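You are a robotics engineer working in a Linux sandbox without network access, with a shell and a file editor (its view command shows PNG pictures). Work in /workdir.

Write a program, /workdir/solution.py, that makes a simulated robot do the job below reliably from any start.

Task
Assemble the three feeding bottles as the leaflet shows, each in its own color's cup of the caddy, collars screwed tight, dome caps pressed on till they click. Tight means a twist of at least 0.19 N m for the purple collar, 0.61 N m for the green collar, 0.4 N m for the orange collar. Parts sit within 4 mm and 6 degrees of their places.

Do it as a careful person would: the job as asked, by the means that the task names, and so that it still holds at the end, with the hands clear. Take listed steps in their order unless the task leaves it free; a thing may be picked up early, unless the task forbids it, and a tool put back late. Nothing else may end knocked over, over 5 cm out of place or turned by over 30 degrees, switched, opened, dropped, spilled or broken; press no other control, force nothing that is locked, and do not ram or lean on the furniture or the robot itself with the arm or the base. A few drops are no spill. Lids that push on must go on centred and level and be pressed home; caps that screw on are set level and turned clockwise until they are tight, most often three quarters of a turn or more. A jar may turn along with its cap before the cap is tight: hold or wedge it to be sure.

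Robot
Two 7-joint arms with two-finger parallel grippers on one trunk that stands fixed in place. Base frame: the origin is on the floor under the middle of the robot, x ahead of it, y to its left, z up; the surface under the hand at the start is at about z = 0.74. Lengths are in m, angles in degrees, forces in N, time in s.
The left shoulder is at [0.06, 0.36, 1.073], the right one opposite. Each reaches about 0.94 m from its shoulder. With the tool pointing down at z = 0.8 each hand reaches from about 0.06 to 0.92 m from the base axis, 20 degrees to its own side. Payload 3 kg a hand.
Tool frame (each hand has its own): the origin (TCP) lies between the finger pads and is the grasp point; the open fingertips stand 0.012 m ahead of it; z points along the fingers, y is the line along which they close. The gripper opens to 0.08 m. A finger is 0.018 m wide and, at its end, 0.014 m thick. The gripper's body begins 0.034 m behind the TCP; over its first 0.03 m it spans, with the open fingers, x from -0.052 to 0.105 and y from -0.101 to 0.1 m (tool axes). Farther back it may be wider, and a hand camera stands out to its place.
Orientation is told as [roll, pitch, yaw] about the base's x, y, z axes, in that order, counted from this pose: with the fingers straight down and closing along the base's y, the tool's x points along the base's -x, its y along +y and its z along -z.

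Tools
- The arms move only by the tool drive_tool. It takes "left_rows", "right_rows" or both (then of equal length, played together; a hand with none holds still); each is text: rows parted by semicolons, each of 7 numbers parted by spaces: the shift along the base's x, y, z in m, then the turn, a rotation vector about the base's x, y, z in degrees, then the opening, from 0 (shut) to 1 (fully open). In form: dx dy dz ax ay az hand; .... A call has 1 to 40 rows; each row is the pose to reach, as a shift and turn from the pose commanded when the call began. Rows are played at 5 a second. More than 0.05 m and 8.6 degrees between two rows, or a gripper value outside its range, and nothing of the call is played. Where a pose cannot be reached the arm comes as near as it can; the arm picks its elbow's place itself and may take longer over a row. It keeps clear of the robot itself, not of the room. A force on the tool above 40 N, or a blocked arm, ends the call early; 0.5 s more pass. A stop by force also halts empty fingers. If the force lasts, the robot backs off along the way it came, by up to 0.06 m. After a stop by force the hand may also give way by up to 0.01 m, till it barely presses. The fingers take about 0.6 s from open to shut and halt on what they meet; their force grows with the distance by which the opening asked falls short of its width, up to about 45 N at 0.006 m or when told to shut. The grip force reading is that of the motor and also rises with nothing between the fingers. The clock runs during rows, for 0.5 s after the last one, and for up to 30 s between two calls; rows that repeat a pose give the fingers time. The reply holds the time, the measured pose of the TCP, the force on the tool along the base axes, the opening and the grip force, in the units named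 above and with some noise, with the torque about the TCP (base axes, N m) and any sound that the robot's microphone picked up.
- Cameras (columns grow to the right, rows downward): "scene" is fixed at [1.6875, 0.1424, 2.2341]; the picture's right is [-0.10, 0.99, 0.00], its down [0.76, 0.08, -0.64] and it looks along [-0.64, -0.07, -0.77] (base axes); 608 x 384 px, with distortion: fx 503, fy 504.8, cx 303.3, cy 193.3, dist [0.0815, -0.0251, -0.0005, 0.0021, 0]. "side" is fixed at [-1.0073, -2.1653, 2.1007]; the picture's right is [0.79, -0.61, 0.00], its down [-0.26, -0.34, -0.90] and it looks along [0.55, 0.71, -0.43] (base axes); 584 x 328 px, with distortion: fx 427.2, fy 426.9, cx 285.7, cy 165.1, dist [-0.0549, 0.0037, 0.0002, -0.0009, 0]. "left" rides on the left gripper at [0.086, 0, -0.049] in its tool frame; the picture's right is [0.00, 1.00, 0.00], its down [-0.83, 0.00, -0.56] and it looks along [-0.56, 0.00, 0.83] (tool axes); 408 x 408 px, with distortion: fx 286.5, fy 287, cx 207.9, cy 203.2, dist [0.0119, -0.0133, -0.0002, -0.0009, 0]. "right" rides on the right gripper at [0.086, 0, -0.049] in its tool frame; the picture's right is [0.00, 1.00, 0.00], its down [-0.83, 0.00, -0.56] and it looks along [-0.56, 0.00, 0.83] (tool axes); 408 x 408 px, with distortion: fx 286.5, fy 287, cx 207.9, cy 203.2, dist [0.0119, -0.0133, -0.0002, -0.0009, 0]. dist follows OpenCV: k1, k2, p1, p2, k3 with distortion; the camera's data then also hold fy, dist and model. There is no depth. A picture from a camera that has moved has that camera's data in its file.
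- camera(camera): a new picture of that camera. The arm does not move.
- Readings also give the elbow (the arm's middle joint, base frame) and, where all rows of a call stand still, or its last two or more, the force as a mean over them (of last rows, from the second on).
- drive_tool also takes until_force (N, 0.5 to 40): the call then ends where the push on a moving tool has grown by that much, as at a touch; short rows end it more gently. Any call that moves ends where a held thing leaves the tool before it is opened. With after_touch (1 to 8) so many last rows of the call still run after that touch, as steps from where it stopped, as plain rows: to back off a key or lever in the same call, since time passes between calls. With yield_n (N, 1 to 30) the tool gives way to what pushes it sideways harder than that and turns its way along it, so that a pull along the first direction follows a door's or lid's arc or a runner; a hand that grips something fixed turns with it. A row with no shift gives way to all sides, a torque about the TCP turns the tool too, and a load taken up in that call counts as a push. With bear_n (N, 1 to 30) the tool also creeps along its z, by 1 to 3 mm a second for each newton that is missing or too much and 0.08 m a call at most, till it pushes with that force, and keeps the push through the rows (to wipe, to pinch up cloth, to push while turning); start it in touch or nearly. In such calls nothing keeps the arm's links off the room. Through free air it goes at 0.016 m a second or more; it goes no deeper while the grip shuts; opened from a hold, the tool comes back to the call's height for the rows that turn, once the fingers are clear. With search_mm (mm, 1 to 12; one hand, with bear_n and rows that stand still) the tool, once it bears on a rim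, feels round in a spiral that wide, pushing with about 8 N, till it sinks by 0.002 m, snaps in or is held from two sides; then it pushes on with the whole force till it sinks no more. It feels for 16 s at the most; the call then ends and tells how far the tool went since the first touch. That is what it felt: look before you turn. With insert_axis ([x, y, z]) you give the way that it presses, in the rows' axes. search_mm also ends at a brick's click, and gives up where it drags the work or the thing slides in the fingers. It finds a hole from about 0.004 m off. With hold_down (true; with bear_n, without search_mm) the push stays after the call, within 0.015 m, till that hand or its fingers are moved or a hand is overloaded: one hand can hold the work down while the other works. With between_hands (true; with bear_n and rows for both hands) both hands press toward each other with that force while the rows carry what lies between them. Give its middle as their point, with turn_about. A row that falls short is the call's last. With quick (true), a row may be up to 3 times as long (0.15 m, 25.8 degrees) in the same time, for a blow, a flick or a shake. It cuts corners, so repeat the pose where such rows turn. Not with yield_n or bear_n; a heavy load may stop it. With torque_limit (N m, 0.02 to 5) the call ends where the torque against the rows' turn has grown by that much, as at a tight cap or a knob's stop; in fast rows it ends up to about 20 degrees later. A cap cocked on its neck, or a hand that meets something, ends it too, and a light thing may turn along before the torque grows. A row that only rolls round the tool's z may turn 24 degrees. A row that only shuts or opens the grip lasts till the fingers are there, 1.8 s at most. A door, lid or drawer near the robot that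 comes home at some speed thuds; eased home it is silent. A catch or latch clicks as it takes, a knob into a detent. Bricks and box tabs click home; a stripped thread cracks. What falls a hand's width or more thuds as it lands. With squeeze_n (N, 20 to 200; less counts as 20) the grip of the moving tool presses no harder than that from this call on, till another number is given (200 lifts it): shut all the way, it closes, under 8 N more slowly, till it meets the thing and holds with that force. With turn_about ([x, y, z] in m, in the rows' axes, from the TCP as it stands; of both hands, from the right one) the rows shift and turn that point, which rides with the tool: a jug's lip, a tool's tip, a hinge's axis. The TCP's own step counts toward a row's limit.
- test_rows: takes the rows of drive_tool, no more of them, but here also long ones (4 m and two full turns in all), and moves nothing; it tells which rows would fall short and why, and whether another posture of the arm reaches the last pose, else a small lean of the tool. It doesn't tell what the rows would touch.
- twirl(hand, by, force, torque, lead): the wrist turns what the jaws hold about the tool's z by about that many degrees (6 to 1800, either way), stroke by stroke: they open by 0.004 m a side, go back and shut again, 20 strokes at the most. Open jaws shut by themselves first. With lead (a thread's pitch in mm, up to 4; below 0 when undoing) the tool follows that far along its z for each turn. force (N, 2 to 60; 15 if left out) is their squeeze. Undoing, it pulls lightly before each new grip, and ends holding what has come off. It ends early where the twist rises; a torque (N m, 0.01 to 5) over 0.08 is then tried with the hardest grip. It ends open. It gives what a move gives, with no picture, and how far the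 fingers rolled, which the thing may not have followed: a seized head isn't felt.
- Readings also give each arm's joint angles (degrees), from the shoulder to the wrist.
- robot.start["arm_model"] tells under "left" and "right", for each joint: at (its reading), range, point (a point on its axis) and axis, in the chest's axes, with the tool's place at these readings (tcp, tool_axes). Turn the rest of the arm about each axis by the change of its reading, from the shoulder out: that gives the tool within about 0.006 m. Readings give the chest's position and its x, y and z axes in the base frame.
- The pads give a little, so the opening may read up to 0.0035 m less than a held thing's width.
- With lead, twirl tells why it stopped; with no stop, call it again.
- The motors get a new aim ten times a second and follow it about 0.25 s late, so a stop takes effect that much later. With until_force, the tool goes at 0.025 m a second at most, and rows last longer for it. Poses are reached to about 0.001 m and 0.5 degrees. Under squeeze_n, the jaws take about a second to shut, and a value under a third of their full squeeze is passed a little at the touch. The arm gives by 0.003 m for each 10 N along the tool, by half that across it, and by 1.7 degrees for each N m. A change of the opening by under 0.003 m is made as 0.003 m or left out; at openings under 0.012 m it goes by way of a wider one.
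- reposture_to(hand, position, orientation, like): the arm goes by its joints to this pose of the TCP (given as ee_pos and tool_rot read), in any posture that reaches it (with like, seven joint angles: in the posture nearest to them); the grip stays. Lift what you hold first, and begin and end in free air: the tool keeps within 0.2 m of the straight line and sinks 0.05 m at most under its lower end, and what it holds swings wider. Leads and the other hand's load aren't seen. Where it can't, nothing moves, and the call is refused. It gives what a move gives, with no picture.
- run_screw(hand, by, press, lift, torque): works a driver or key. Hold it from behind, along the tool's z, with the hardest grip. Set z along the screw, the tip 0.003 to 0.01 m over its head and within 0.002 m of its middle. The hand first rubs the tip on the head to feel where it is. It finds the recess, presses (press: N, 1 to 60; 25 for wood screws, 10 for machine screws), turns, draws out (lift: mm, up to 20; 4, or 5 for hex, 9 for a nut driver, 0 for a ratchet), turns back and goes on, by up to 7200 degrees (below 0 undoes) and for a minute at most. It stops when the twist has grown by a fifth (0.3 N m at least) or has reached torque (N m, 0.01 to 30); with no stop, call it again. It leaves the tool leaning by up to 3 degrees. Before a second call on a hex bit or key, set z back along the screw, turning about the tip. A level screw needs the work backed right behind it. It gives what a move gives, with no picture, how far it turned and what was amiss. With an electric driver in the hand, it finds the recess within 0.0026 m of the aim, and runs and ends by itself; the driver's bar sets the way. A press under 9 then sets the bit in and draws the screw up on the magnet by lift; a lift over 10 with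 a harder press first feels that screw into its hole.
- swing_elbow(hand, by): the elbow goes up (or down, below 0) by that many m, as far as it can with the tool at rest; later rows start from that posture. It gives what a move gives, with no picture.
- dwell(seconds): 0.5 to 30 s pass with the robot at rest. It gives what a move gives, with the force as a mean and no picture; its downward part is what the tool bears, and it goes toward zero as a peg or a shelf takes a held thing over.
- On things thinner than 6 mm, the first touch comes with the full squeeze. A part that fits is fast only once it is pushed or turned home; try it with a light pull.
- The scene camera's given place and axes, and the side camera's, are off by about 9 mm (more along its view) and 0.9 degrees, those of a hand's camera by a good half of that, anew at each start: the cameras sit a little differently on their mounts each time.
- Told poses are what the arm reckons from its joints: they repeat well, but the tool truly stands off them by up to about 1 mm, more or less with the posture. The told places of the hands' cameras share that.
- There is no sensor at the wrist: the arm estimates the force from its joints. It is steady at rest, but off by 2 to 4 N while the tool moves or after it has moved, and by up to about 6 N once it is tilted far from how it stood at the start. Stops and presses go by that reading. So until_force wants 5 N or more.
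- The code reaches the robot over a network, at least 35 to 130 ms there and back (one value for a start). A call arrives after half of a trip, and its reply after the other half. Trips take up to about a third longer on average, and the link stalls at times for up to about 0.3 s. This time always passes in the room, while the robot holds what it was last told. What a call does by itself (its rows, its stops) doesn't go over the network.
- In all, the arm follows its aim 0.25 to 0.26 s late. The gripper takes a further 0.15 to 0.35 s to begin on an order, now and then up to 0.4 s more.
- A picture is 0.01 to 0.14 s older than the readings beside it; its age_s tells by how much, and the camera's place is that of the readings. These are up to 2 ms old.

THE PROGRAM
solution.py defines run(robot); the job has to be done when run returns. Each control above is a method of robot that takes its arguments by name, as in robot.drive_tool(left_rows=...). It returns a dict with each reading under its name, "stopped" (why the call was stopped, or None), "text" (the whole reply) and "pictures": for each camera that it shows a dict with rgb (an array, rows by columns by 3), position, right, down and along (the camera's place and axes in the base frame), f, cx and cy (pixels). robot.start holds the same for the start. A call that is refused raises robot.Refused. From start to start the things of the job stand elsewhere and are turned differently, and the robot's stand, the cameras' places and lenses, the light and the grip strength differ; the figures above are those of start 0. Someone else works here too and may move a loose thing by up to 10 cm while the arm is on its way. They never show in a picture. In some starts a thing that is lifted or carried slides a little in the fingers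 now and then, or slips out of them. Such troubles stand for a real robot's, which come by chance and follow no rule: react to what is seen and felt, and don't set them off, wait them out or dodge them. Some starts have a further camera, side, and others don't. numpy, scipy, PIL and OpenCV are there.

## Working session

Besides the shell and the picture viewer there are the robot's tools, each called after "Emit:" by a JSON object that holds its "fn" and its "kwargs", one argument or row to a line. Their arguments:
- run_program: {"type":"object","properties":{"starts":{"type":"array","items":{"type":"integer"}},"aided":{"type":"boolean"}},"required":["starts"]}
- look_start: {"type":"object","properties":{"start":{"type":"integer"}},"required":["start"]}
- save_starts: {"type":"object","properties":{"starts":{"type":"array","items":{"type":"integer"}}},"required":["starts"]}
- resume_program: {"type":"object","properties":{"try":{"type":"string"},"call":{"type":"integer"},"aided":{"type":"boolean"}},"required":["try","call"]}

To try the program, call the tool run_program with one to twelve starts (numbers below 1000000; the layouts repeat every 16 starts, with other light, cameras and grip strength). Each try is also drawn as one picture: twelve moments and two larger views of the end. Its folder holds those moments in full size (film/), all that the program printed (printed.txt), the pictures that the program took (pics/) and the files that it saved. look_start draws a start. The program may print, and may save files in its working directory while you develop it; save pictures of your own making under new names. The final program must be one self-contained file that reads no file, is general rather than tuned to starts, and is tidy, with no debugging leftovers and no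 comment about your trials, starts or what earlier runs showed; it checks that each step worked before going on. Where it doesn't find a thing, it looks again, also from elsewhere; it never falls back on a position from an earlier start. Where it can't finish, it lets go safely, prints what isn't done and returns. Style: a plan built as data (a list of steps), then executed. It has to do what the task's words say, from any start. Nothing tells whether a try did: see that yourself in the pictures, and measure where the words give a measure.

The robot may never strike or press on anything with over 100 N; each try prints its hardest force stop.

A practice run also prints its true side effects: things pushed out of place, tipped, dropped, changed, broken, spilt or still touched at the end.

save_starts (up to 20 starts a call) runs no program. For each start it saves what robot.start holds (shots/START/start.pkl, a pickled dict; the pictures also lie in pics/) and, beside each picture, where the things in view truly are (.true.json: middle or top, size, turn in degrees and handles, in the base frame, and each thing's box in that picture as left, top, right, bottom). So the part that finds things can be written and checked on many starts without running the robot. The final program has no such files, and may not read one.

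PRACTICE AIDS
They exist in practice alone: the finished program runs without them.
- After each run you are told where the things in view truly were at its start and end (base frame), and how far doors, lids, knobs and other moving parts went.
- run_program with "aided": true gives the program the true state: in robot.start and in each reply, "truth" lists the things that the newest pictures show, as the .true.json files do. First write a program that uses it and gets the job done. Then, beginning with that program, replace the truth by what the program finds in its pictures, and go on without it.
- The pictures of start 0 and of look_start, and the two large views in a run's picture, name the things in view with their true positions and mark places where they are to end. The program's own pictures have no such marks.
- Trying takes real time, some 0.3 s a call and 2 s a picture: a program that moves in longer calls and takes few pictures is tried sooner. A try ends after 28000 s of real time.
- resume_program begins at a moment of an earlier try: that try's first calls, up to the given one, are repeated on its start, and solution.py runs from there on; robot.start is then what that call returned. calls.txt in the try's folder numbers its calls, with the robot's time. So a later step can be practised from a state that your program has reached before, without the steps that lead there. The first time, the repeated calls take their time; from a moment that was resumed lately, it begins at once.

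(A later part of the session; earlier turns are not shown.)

View /workdir/v/scene0.png

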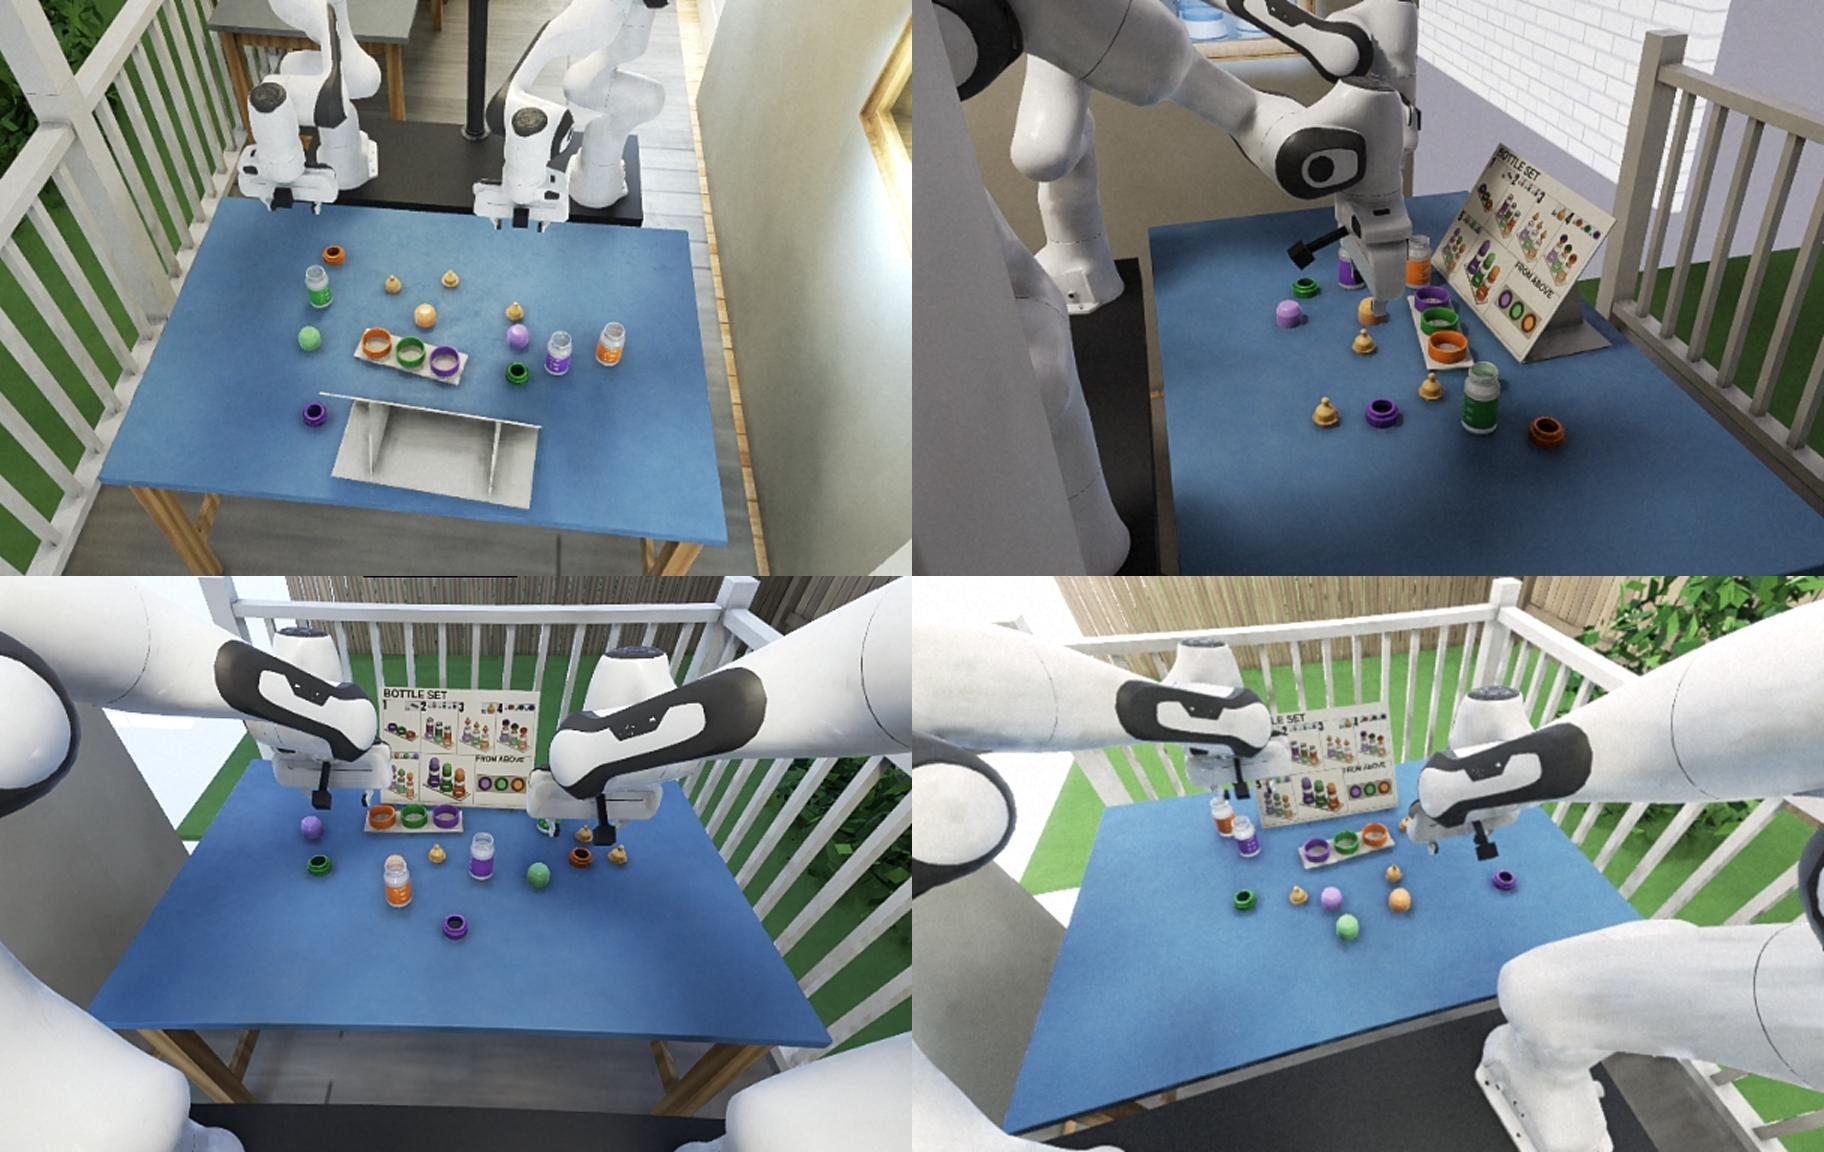

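View /workdir/v/scene1.png

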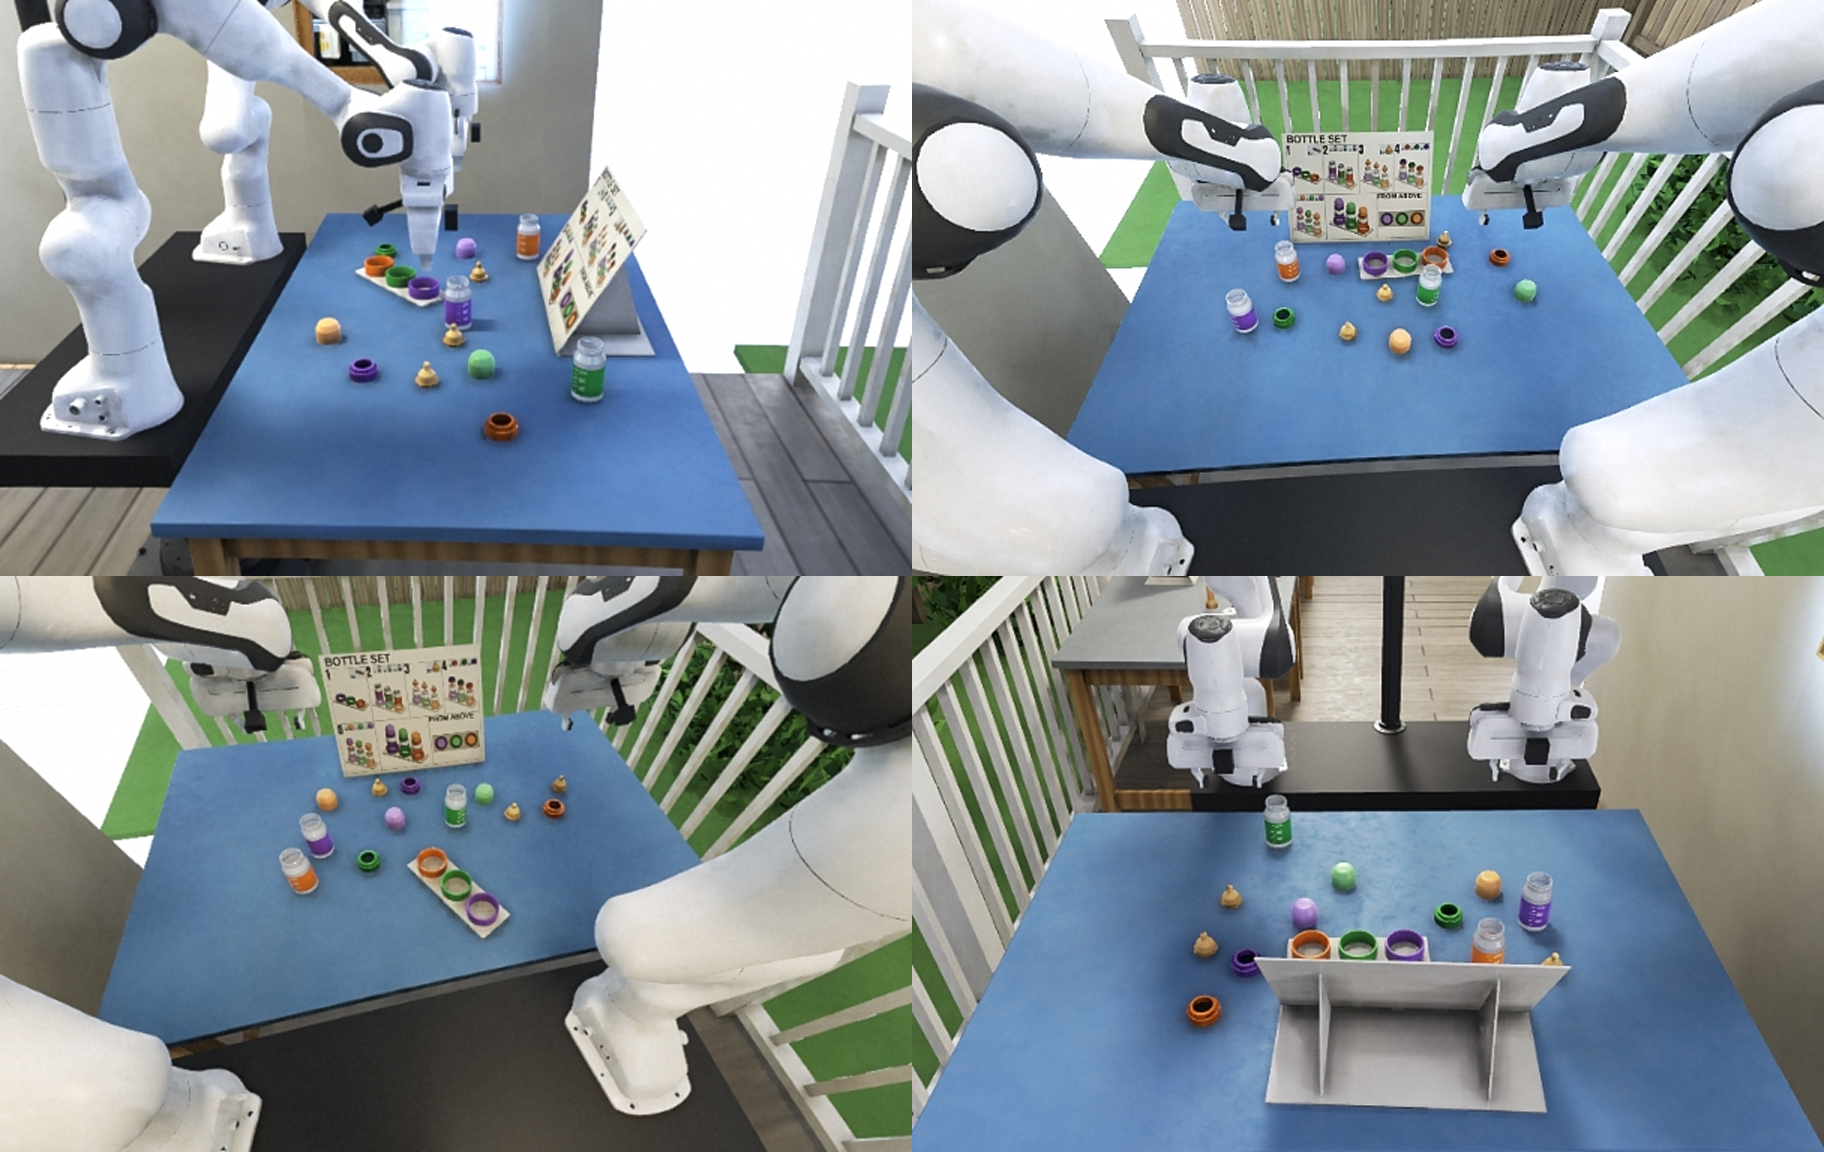

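View /workdir/v/scene3.png

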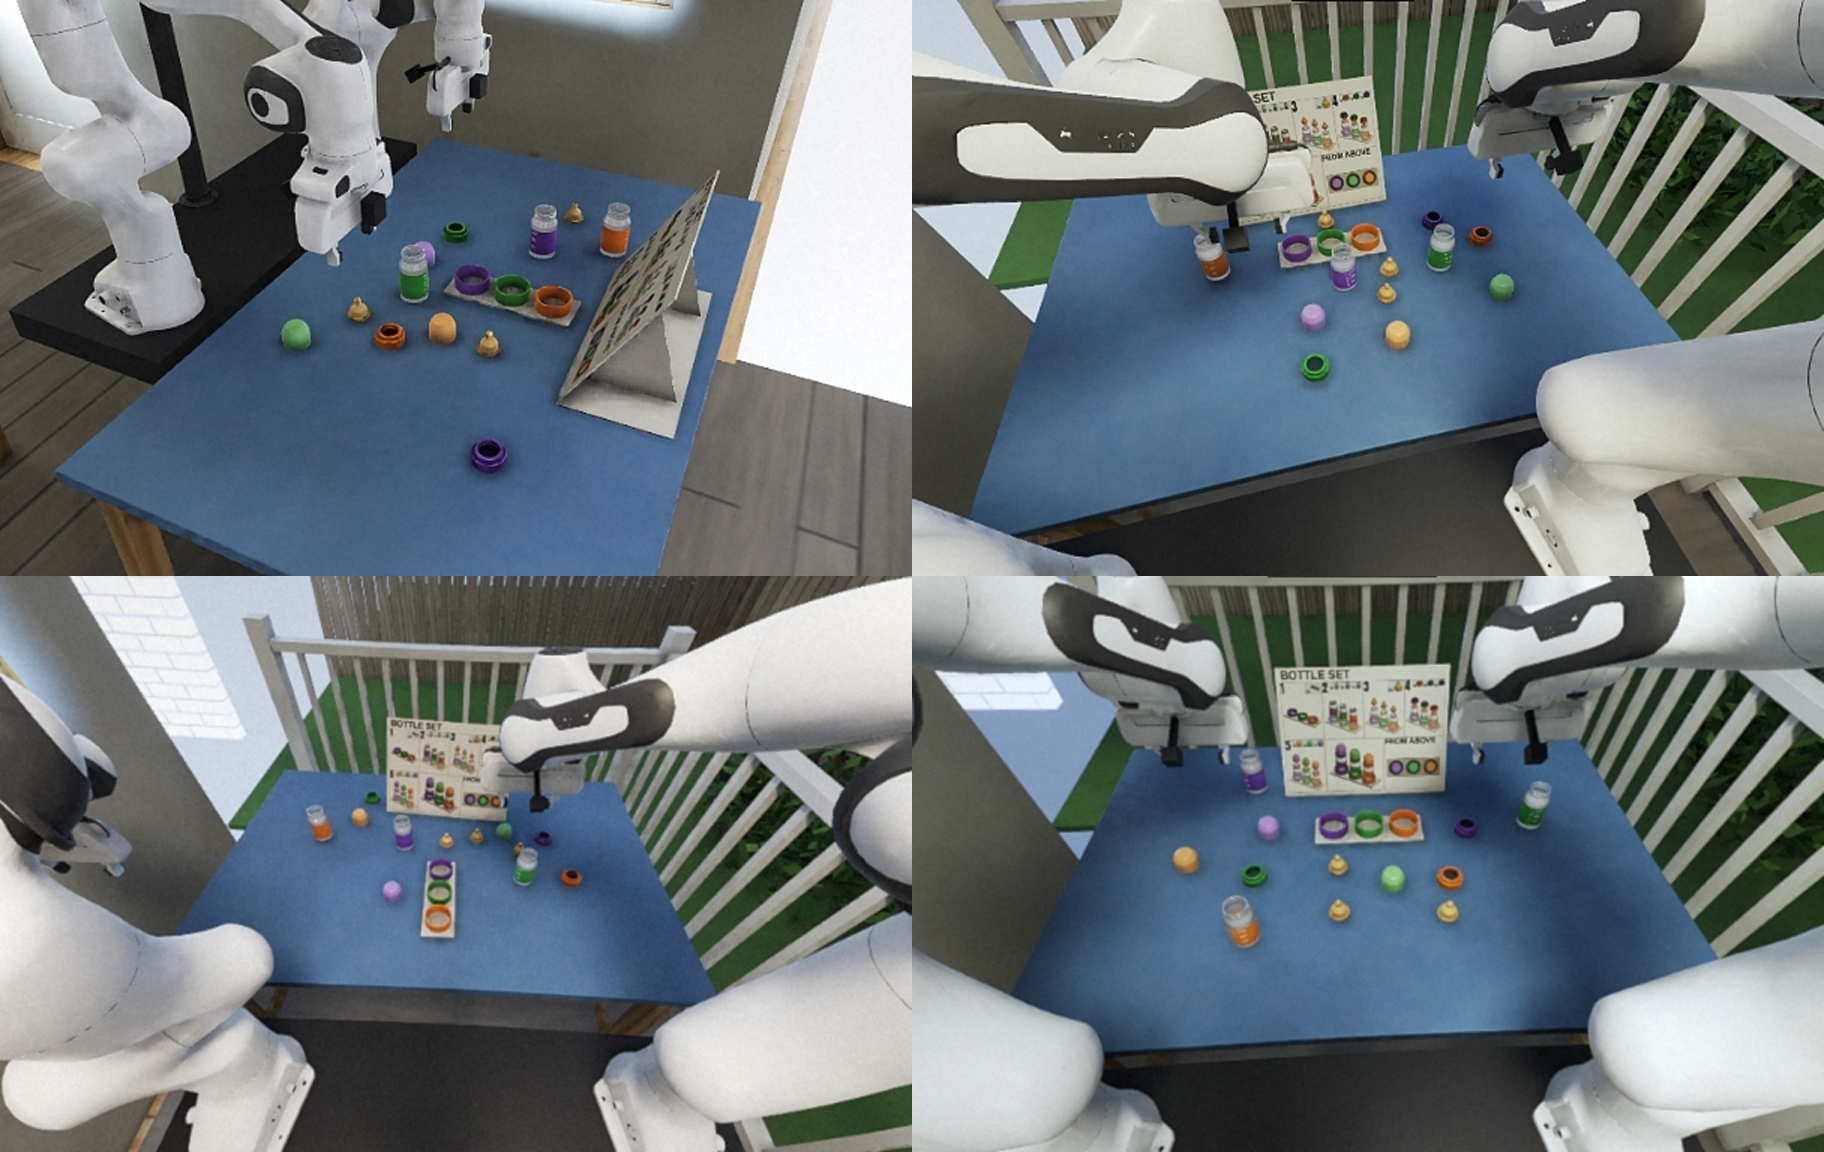

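```bash
cd /workdir; cat > dev/base.py <<'E'
import numpy as np, cv2, pickle, math
from scipy.spatial.transform import Rotation as Rot, Slerp
R0=np.diag([-1.,1.,-1.])
def rot_of(rpy): return Rot.from_euler('xyz',rpy,degrees=True).as_matrix()@R0
def rpy_of(R): return Rot.from_matrix(R@R0.T).as_euler('xyz',degrees=True)
def Rz(a): return Rot.from_euler('z',a,degrees=True).as_matrix()
def Ry(a): return Rot.from_euler('y',a,degrees=True).as_matrix()
def Rx(a): return Rot.from_euler('x',a,degrees=True).as_matrix()
def down(yaw=0,pitch=0,roll=0): return Rz(yaw)@Ry(pitch)@Rx(roll)@R0
CAM=np.array([0.086,0,-0.049]); CAMDIR=np.array([-0.5618,0,0.8273])
class Bot:
    def __init__(s,robot):
        s.r=robot; s.last=robot.start; s.shots=[]
        s.p={h:np.array(robot.start[h+'_ee_pos'],float) for h in('left','right')}
        s.R={h:rot_of(robot.start[h+'_tool_rot']) for h in('left','right')}
        s.g={h:min(1.,robot.start[h+'_gripper_width']/0.08) for h in('left','right')}
    def sync(s,h):
        s.p[h]=np.array(s.last[h+'_ee_pos'],float); s.R[h]=rot_of(s.last[h+'_tool_rot'])
    def show(s,h,tag=''):
        r=s.last
        print(f"[{r['clock']:.1f}] {tag} {h} p={r[h+'_ee_pos']} r={r[h+'_tool_rot']} F={r[h+'_contact_force']} T={r[h+'_ft_torque']} w={r[h+'_gripper_width']} gf={r[h+'_gripper_force']} q={r[h+'_joint angles']} stop={r['stopped']}", flush=True)
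        extra=[l for l in r['text'].split('\n') if not l.startswith(('left_','right_','clock','chest'))]
        if extra: print('    >>',' | '.join(extra))
    def path(s,h,p,R,step,astep):
        p0,Ra=s.p[h],s.R[h]
        rv=Rot.from_matrix(R@Ra.T).as_rotvec(degrees=True)
        n=max(1,math.ceil(np.linalg.norm(p-p0)/step),math.ceil(np.linalg.norm(rv)/astep))
        return [(p0+(p-p0)*k/n,Rot.from_rotvec(rv*k/n,degrees=True).as_matrix()@Ra) for k in range(1,n+1)]
    def rows(s,h,poses,g):
        out=[]
        for p,R in poses:
            rv=Rot.from_matrix(R@s.R[h].T).as_rotvec(degrees=True); d=p-s.p[h]
            out.append(' '.join(f'{v:.5f}' for v in (*d,*rv,g)))
        return ';'.join(out)
    def go(s,h,p=None,R=None,g=None,step=0.04,astep=8,hold=0,tag='',**kw):
        p=s.p[h] if p is None else np.array(p,float); R=s.R[h] if R is None else R
        if g is not None: s.g[h]=g
        poses=s.path(h,p,R,step,astep); poses+= [poses[-1]]*hold
        while poses:
            part,poses=poses[:40],poses[40:]
            s.last=s.r.drive_tool(**{h+'_rows':s.rows(h,part,s.g[h])},**kw)
            if s.last['stopped'] or 'bear_n' in kw or 'yield_n' in kw:
                s.sync(h); break
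            s.p[h],s.R[h]=part[-1]
        s.show(h,tag)
        return s.last
    def pic(s,c,tag=''):
        r=s.r.camera(camera=c); s.last=r
        s.shots.append(dict(cam=c,tag=tag,pic=r['pictures'][c],truth=r.get('truth'),read={k:v for k,v in r.items() if k not in('pictures','truth')}))
        return r
    def save(s): pickle.dump(s.shots,open('shots.pkl','wb'))
    def view(s,h,target,dist,yaw=0,pitch=0):
        R=down(yaw,pitch); cam=np.array(target)-R@CAMDIR*dist
        return cam-R@CAM,R
E
cat > dev/e1.py <<'E'
def run(robot):
    b=Bot(robot)
    print(robot.start.keys()); print(robot.start.get('truth'))
    b.go('right',b.p['right']+[-0.1,-0.15,0.05])
    print(b.last.keys(), b.last['pictures'].keys()); print(b.last['text'])
    # leaflet of start 1
    c=np.array([0.902,0.075,0.875])
    for d,dy,dz in [(0.40,0,0),(0.22,0.12,0.055),(0.22,0,0.055),(0.22,-0.12,0.055),(0.22,-0.12,-0.045),(0.22,0.0,-0.045),(0.22,0.12,-0.045)]:
        t=c+[dz*0.55-0.02,dy,dz]
        p,R=b.view('left',t,d,0,-18)
        print(p)
        b.go('left',p,R); b.pic('left','leaflet')
    b.go('left',[0.55,0.1,1.0],down(0))
    for t in [(0.442,0.124,0.76),(0.498,0.229,0.752),(0.556,-0.012,0.762),(0.601,0.236,0.80)]:
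        p,R=b.view('left',t,0.16 if t[2]<0.79 else 0.19,0,0)
        b.go('left',[p[0],p[1],0.95],R); b.go('left',p,R); b.pic('left','part'); b.go('left',[p[0],p[1],0.95],R)
    b.save()
E
cat dev/base.py dev/e1.py > solution.py
```

```text
(no output)
```

Emit:
{"fn": "run_program", "kwargs": {
  "starts": [1],
  "aided": true
}}

```text
start 1: the program ran to its end; ended at 30 s after 32 calls; force stops 0; side effects: none; picture: runs/002_start1/film.png
truly, at the start (base frame, m): bottle caddy middle [0.713, 0.005, 0.758], turned -101.0 degrees; purple feeding bottle middle [0.601, 0.236, 0.793], turned -83.0 degrees; bottle nipple middle [0.44, -0.191, 0.762], turned -79.0 degrees; green feeding bottle middle [0.677, -0.269, 0.793], turned -176.0 degrees; bottle nipple middle [0.556, -0.012, 0.762], turned 144.0 degrees; orange feeding bottle middle [0.737, 0.198, 0.793], turned -93.0 degrees; bottle nipple middle [0.629, -0.177, 0.762], turned 44.0 degrees; purple collar middle [0.53, -0.211, 0.752], turned -79.0 degrees; purple dome cap middle [0.442, 0.124, 0.76], turned 144.0 degrees; green collar middle [0.498, 0.229, 0.752], turned -3.0 degrees; green dome cap middle [0.726, -0.179, 0.76], turned -27.0 degrees; orange collar middle [0.764, -0.329, 0.752], turned -59.0 degrees; orange dome cap middle [0.6, 0.088, 0.76], turned -15.0 degrees; leaflet middle [0.902, 0.075, 0.873], turned -88.0 degrees
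truly, at the end (base frame, m): bottle caddy middle [0.713, 0.005, 0.758], turned -101.0 degrees; purple feeding bottle middle [0.601, 0.236, 0.793], turned -83.0 degrees; bottle nipple middle [0.44, -0.191, 0.762], turned -79.0 degrees; green feeding bottle middle [0.677, -0.269, 0.793], turned -176.0 degrees; bottle nipple middle [0.556, -0.012, 0.762], turned 144.0 degrees; orange feeding bottle middle [0.737, 0.198, 0.793], turned -93.0 degrees; bottle nipple middle [0.629, -0.177, 0.762], turned 44.0 degrees; purple collar middle [0.53, -0.211, 0.752], turned -79.0 degrees; purple dome cap middle [0.442, 0.124, 0.76], turned 144.0 degrees; green collar middle [0.498, 0.229, 0.752], turned -3.0 degrees; green dome cap middle [0.726, -0.179, 0.76], turned -27.0 degrees; orange collar middle [0.764, -0.329, 0.752], turned -59.0 degrees; orange dome cap middle [0.6, 0.088, 0.76], turned -15.0 degrees; leaflet middle [0.902, 0.075, 0.873], turned -88.0 degrees
3, -1.4, 20.9, 26.1] stop=None
    >> left joints allow a turn about the tool's z of: [240.0, -90.0]
[18.3]  left p=[0.4366, 0.1846, 0.9502] r=[0.0, -0.2, 0.2] F=[2.2, 0.1, -1.3] T=[0.08, 0.15, -0.19] w=0.08 gf=0.1 q=[20.6, -11.6, 4.6, 151.8, 1.3, 39.6, 24.2] stop=None
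    >> left joints allow a turn about the tool's z of: [240.0, -100.0]
[19.5]  left p=[0.4934, 0.2901, 0.9495] r=[-0.1, 0.0, 0.1] F=[0.1, -0.5, -0.7] T=[0.08, -0.08, 0.0] w=0.08 gf=0.1 q=[13.3, -7.5, -4.2, 147.4, -0.7, 40.1, 9.7] stop=None
    >> left joints allow a turn about the tool's z of: [220.0, -110.0]
[20.6]  left p=[0.493, 0.2898, 0.8358] r=[0.0, -0.1, 0.1] F=[-0.1, 1.7, 0.9] T=[-0.14, 0.05, 0.1] w=0.08 gf=0.1 q=[13.0, 9.7, -3.5, 149.0, 1.5, 21.2, 8.2] stop=None
    >> left joints allow a turn about the tool's z of: [260.0, -150.0]
[21.8]  left p=[0.4931, 0.2897, 0.9495] r=[0.1, -0.2, 0.1] F=[2.5, 0.9, -0.7] T=[-0.06, 0.2, -0.06] w=0.08 gf=0.0 q=[12.9, -7.7, -3.8, 147.6, -0.9, 39.9, 10.1] stop=None
    >> left joints allow a turn about the tool's z of: [220.0, -110.0]
[23.8]  left p=[0.5509, 0.0486, 0.9498] r=[0.2, 0.0, 0.2] F=[0.4, 2.9, -0.3] T=[-0.42, -0.05, -0.16] w=0.08 gf=0.1 q=[24.9, 14.3, 7.7, 118.9, -2.9, 47.0, 34.6] stop=None
    >> left joints allow a turn about the tool's z of: [250.0, -90.0]
[24.9]  left p=[0.5515, 0.0486, 0.8454] r=[0.0, -0.1, 0.1] F=[0.9, 0.9, 0.5] T=[-0.05, 0.11, -0.14] w=0.08 gf=0.2 q=[28.0, 25.4, 4.3, 120.5, -3.5, 34.2, 34.9] stop=None
    >> left joints allow a turn about the tool's z of: [280.0, -120.0]
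[26.1]  left p=[0.5508, 0.0485, 0.9499] r=[0.0, -0.1, 0.1] F=[-0.4, 1.4, -1.6] T=[-0.11, -0.06, -0.16] w=0.08 gf=0.1 q=[27.3, 14.1, 5.3, 119.2, -1.9, 46.7, 33.9] stop=None
    >> left joints allow a turn about the tool's z of: [250.0, -90.0]
[28.1]  left p=[0.5793, 0.2969, 0.9499] r=[-0.1, -0.1, 0.1] F=[1.5, 2.3, -0.8] T=[-0.23, 0.07, 0.03] w=0.08 gf=0.0 q=[11.4, 5.4, -4.5, 131.4, 0.7, 43.1, 6.5] stop=None
    >> left joints allow a turn about the tool's z of: [210.0, -110.0]
[29.1]  left p=[0.5792, 0.2964, 0.9078] r=[0.0, -0.1, 0.1] F=[2.1, -0.1, -0.4] T=[-0.02, 0.21, 0.03] w=0.08 gf=0.1 q=[11.3, 10.1, -4.2, 132.6, 1.1, 37.3, 6.3] stop=None
    >> left joints allow a turn about the tool's z of: [220.0, -120.0]
[30.1]  left p=[0.5794, 0.2967, 0.9499] r=[0.1, -0.1, 0.1] F=[-0.3, 3.0, -0.2] T=[-0.33, -0.12, -0.05] w=0.08 gf=0.0 q=[11.3, 5.3, -4.3, 131.5, 0.4, 43.1, 6.8] stop=None
    >> left joints allow a turn about the tool's z of: [210.0, -110.0]
```

```bash
cd /workdir; ls runs/002_start1 runs/002_start1/*/ | head -80; cut -c1-400 runs/002_start1/printed.txt | head -70; cat runs/002_start1/calls.txt | cut -c1-200 | head -20
```

```text
runs/002_start1:
calls.txt
film
film.png
pics
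printed.txt
shots.pkl
solution.py

runs/002_start1/film/:
00_0s.png
01_6s.png
02_6s.png
03_12s.png
04_12s.png
05_17s.png
06_17s.png
07_24s.png
08_24s.png
09_29s.png
10_29s.png
11_30s.png

runs/002_start1/pics/:
000_left.json
000_left.png
000_right.json
000_right.png
000_scene.json
000_scene.png
000_side.json
000_side.png
003_left.json
003_left.png
005_left.json
005_left.png
008_left.json
008_left.png
010_left.json
010_left.png
012_left.json
012_left.png
014_left.json
014_left.png
017_left.json
017_left.png
022_left.json
022_left.png
026_left.json
026_left.png
031_left.json
031_left.png
036_left.json
036_left.png
dict_keys(['stopped', 'text', 'clock', 'left_ee_pos', 'left_tool_rot', 'left_contact_force', 'left_ft_torque', 'left_gripper_width', 'left_gripper_force', 'left_joint angles', 'left_elbow', 'right_ee_pos', 'right_tool_rot', 'right_contact_force', 'right_ft_torque', 'right_gripper_width', 'right_gripper_force', 'right_joint angles', 'right_elbow', 'chest position', 'chest axes', 'truth', 'pictures'
[{'name': 'bottle caddy', 'centre': [0.713, 0.005, 0.758], 'size': [0.26, 0.086, 0.036], 'yaw': -101.0, 'tilt': 0, 'foot_top_z': [0.74, 0.775]}, {'name': 'purple feeding bottle', 'centre': [0.601, 0.236, 0.793], 'size': [0.056, 0.056, 0.106], 'yaw': -83.0, 'tilt': 0, 'foot_top_z': [0.74, 0.846]}, {'name': 'bottle nipple', 'centre': [0.44, -0.191, 0.762], 'size': [0.043, 0.043, 0.045], 'yaw': -79.0
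[1.6]  right p=[0.3901, -0.4178, 1.0706] r=[0.2, -0.1, 0.0] F=[-0.8, 1.0, -0.1] T=[-0.08, 0.2, 0.01] w=0.08 gf=0.1 q=[-2.9, -39.3, -6.7, 154.8, -4.4, 64.2, -6.1] stop=None
    >> right joints allow a turn about the tool's z of: [180.0, -250.0]
dict_keys(['stopped', 'text', 'clock', 'left_ee_pos', 'left_tool_rot', 'left_contact_force', 'left_ft_torque', 'left_gripper_width', 'left_gripper_force', 'left_joint angles', 'left_elbow', 'right_ee_pos', 'right_tool_rot', 'right_contact_force', 'right_ft_torque', 'right_gripper_width', 'right_gripper_force', 'right_joint angles', 'right_elbow', "right joints allow a turn about the tool's z of", 
clock: 1.6
left_ee_pos: [0.6712, 0.1889, 1.043]
left_tool_rot: [0.0, 0.0, -0.3]
left_contact_force: [1.6, 1.7, -1.1]
left_ft_torque: [-0.2, 0.12, -0.01]
left_gripper_width: 0.08
left_gripper_force: 0.1
left_joint angles: [11.5, 16.3, 4.6, 101.1, -1.5, 62.7, 16.3]
left_elbow: [0.2232, 0.32, 1.353]
right_ee_pos: [0.3901, -0.4178, 1.0706]
right_tool_rot: [0.2, -0.1, 0.0]
right_contact_force: [-0.8, 1.0, -0.1]
right_ft_torque: [-0.08, 0.2, 0.01]
right_gripper_width: 0.08
right_gripper_force: 0.1
right_joint angles: [-2.9, -39.3, -6.7, 154.8, -4.4, 64.2, -6.1]
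right_elbow: [-0.0769, -0.3632, 1.369]
right joints allow a turn about the tool's z of: [180.0, -250.0]
chest position: [0.0002, 0.0, 1.073]
chest axes: [[1.0, -0.0001, -0.0002], [0.0001, 1.0, -0.0001], [0.0002, 0.0001, 1.0]]
[0.66295137 0.075      1.10025502]
[2.9]  left p=[0.6634, 0.0752, 1.1003] r=[0.2, -18.1, 0.2] F=[2.8, 0.7, -0.5] T=[-0.12, 0.12, -0.14] w=0.08 gf=0.0 q=[20.6, 11.6, 6.8, 104.0, -12.9, 49.1, 34.4] stop=None
    >> left joints allow a turn about the tool's z of: [250.0, -80.0]
[0.83539296 0.195      1.04487842]
[4.7]  left p=[0.8352, 0.1951, 1.0454] r=[0.0, -17.9, 0.1] F=[0.8, -0.6, 0.3] T=[0.12, 0.07, -0.07] w=0.08 gf=0.0 q=[10.0, 37.6, 3.7, 72.8, -7.7, 52.3, 16.5] stop=None
    >> left joints allow a turn about the tool's z of: [240.0, -110.0]
[0.83539296 0.075      1.04487842]
[5.9]  left p=[0.8352, 0.0764, 1.045] r=[0.3, -18.0, 0.2] F=[0.6, 1.7, -0.4] T=[-0.14, -0.03, -0.09] w=0.08 gf=0.0 q=[19.7, 47.8, 3.1, 55.4, -10.5, 60.5, 25.5] stop=None
    >> left joints allow a turn about the tool's z of: [240.0, -100.0]
[ 0.83539296 -0.045       1.04487842]
[7.1]  left p=[0.834, 0.0156, 1.0439] r=[0.1, -18.0, 0.1] F=[0.9, 0.9, 1.6] T=[0.02, 0.06, -0.1] w=0.08 gf=0.1 q=[24.9, 62.9, 2.5, 28.4, -10.5, 72.6, 27.6] stop=None
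    >> left hand out of reach, approached as far as the arm can: row 2 (row 2: the arm is stretched; short by 0.021 m and 0.0 degrees) | left joints allow a turn about the tool's z of: [240.0, -90.0]
[ 0.78039296 -0.045       0.94487842]
[8.6]  left p=[0.7794, 0.0165, 0.9443] r=[0.1, -18.2, 0.1] F=[0.1, 0.8, -0.4] T=[-0.04, -0.11, -0.09] w=0.08 gf=0.0 q=[30.1, 45.1, -4.6, 75.0, -7.3, 44.1, 31.9] stop=None
    >> left joints allow a turn about the tool's z of: [260.0, -100.0]
[0.78039296 0.075      0.94487842]
[9.8]  left p=[0.7787, 0.1354, 0.9437] r=[-0.1, -18.1, 0.0] F=[0.4, -1.2, -1.3] T=[0.23, -0.11, -0.1] w=0.08 gf=0.0 q=[21.4, 35.9, -4.0, 91.3, -5.4, 35.9, 22.4] stop=None
    >> left joints allow a turn about the tool's z of: [260.0, -120.0]
[0.78039296 0.195      0.94487842]
[11.8]  left p=[0.7794, 0.2549, 0.9441] r=[0.1, -18.0, 0.1] F=[-0.2, 0.6, -0.7] T=[-0.09, -0.13, -0.18] w=0.08 gf=0.1 q=[11.5, 31.2, -3.2, 99.3, -2.3, 31.8, 10.8] stop=None
    >> left joints allow a turn about the tool's z of: [250.0, -140.0]
[14.6]  left p=[0.5491, 0.1608, 0.9997] r=[0.1, 0.1, 0.1] F=[1.3, 0.2, -0.3] T=[-0.03, -0.04, -0.11] w=0.08 gf=0.0 q=[20.2, 1.6, 2.1, 127.8, -0.2, 50.8, 22.4] stop=None
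    >> left joints allow a turn about the tool's z of: [230.0, -90.0]
[16.0]  left p=[0.4365, 0.1843, 0.9498] r=[0.0, -0.3, 0.2] F=[0.0, -0.5, 0.3] T=[-0.1, -0.01, -0.09] w=0.08 gf=0.1 q=[21.3, -11.6, 3.8, 151.8, 1.0, 39.5, 24.4] stop=None
    >> left joints allow a turn about the tool's z of: [240.0, -100.0]
[17.1]  left p=[0.4367, 0.185, 0.8424] r=[0.1, 0.0, 0.1] F=[0.0, 0.8, 1.2] T=[-0.15, -0.15, -0.22] w=0.08 gf=0.0 q=[20.7, 5.8, 4.1, 153.3, -1.4, 20.9, 26.1] stop=None
    >> left joints allow a turn about the tool's z of: [240.0, -90.0]
[18.3]  left p=[0.4366, 0.1846, 0.9502] r=[0.0, -0.2, 0.2] F=[2.2, 0.1, -1.3] T=[0.08, 0.15, -0.19] w=0.08 gf=0.1 q=[20.6, -11.6, 4.6, 151.8, 1.3, 39.6, 24.2] stop=None
    >> left joints allow a turn about the tool's z of: [240.0, -100.0]
[19.5]  left p=[0.4934, 0.2901, 0.9495] r=[-0.1, 0.0, 0.1] F=[0.1, -0.5, -0.7] T=[0.08, -0.08, 0.0] w=0.08 gf=0.1 q=[13.3, -7.5, -4.2, 147.4, -0.7, 40.1, 9.7] stop=None
    >> left joints allow a turn about the tool's z of: [220.0, -110.0]
[20.6]  left p=[0.493, 0.2898, 0.8358] r=[0.0, -0.1, 0.1] F=[-0.1, 1.7, 0.9] T=[-0.14, 0.05, 0.1] w=0.08 gf=0.1 q=[13.0, 9.7, -3.5, 149.0, 1.5, 21.2, 8.2] stop=None
    >> left joints allow a turn about the tool's z of: [260.0, -150.0]
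[21.8]  left p=[0.4931, 0.2897, 0.9495] r=[0.1, -0.2, 0.1] F=[2.5, 0.9, -0.7] T=[-0.06, 0.2, -0.06] w=0.08 gf=0.0 q=[12.9, -7.7, -3.8, 147.6, -0.9, 39.9, 10.1] stop=None
    >> left joints allow a turn about the tool's z of: [220.0, -110.0]
[23.8]  left p=[0.5509, 0.0486, 0.9498] r=[0.2, 0.0, 0.2] F=[0.4, 2.9, -0.3] T=[-0.42, -0.05, -0.16] w=0.08 gf=0.1 q=[24.9, 14.3, 7.7, 118.9, -2.9, 47.0, 34.6] stop=None
    >> left joints allow a turn about the tool's z of: [250.0, -90.0]
[24.9]  left p=[0.5515, 0.0486, 0.8454] r=[0.0, -0.1, 0.1] F=[0.9, 0.9, 0.5] T=[-0.05, 0.11, -0.14] w=0.08 gf=0.2 q=[28.0, 25.4, 4.3, 120.5, -3.5, 34.2, 34.9] stop=None
    >> left joints allow a turn about the tool's z of: [280.0, -120.0]
[26.1]  left p=[0.5508, 0.0485, 0.9499] r=[0.0, -0.1, 0.1] F=[-0.4, 1.4, -1.6] T=[-0.11, -0.06, -0.16] w=0.08 gf=0.1 q=[27.3, 14.1, 5.3, 119.2, -1.9, 46.7, 33.9] stop=None
    >> left joints allow a turn about the tool's z of: [250.0, -90.0]
[28.1]  left p=[0.5793, 0.2969, 0.9499] r=[-0.1, -0.1, 0.1] F=[1.5, 2.3, -0.8] T=[-0.23, 0.07, 0.03] w=0.08 gf=0.0 q=[11.4, 5.4, -4.5, 131.4, 0.7, 43.1, 6.5] stop=None
    >> left joints allow a turn about the tool's z of: [210.0, -110.0]
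[29.1]  left p=[0.5792, 0.2964, 0.9078] r=[0.0, -0.1, 0.1] F=[2.1, -0.1, -0.4] T=[-0.02, 0.21, 0.03] w=0.08 gf=0.1 q=[11.3, 10.1, -4.2, 132.6, 1.1, 37.3, 6.3] stop=None
    >> left joints allow a turn about the tool's z of: [220.0, -120.0]
1 1.6 s drive_tool
2 2.9 s drive_tool
3 3.0 s camera
4 4.7 s drive_tool
5 4.8 s camera
6 5.9 s drive_tool
7 6.0 s camera
8 7.1 s drive_tool
9 7.1 s camera
10 8.6 s drive_tool
11 8.6 s camera
12 9.8 s drive_tool
13 9.8 s camera
14 11.8 s drive_tool
15 11.8 s camera
16 14.6 s drive_tool
17 16.0 s drive_tool
18 17.1 s drive_tool
19 17.2 s camera
20 18.3 s drive_tool
```

```bash
cd /workdir; cat > dev/tile.py <<'E'
import sys,cv2,numpy as np
def tile(ims,cols,scale=1,flip=False,out=None):
    ims=[cv2.resize(i,None,fx=scale,fy=scale,interpolation=cv2.INTER_CUBIC) for i in ims]
    if flip: ims=[i[::-1,::-1] for i in ims]
    H=max(i.shape[0] for i in ims);W=max(i.shape[1] for i in ims)
    ims=[np.pad(i,((0,H-i.shape[0]),(0,W-i.shape[1]),(0,0))) for i in ims]
    while len(ims)%cols: ims.append(np.zeros_like(ims[0]))
    m=np.vstack([np.hstack(ims[k:k+cols]) for k in range(0,len(ims),cols)])
    if out: cv2.imwrite(out,m)
    return m
if __name__=='__main__':
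    out,cols,scale,flip=sys.argv[1],int(sys.argv[2]),float(sys.argv[3]),int(sys.argv[4])
    tile([cv2.imread(f) for f in sys.argv[5:]],cols,scale,flip,out)
E
P=runs/002_start1/pics; python3 dev/tile.py v/a.png 3 1.5 1 $P/003_left.png $P/005_left.png $P/008_left.png $P/010_left.png $P/012_left.png $P/014_left.png;  python3 dev/tile.py v/b.png 2 1.6 1 $P/022_left.png $P/026_left.png $P/031_left.png $P/036_left.png
```

```text
(no output)
```

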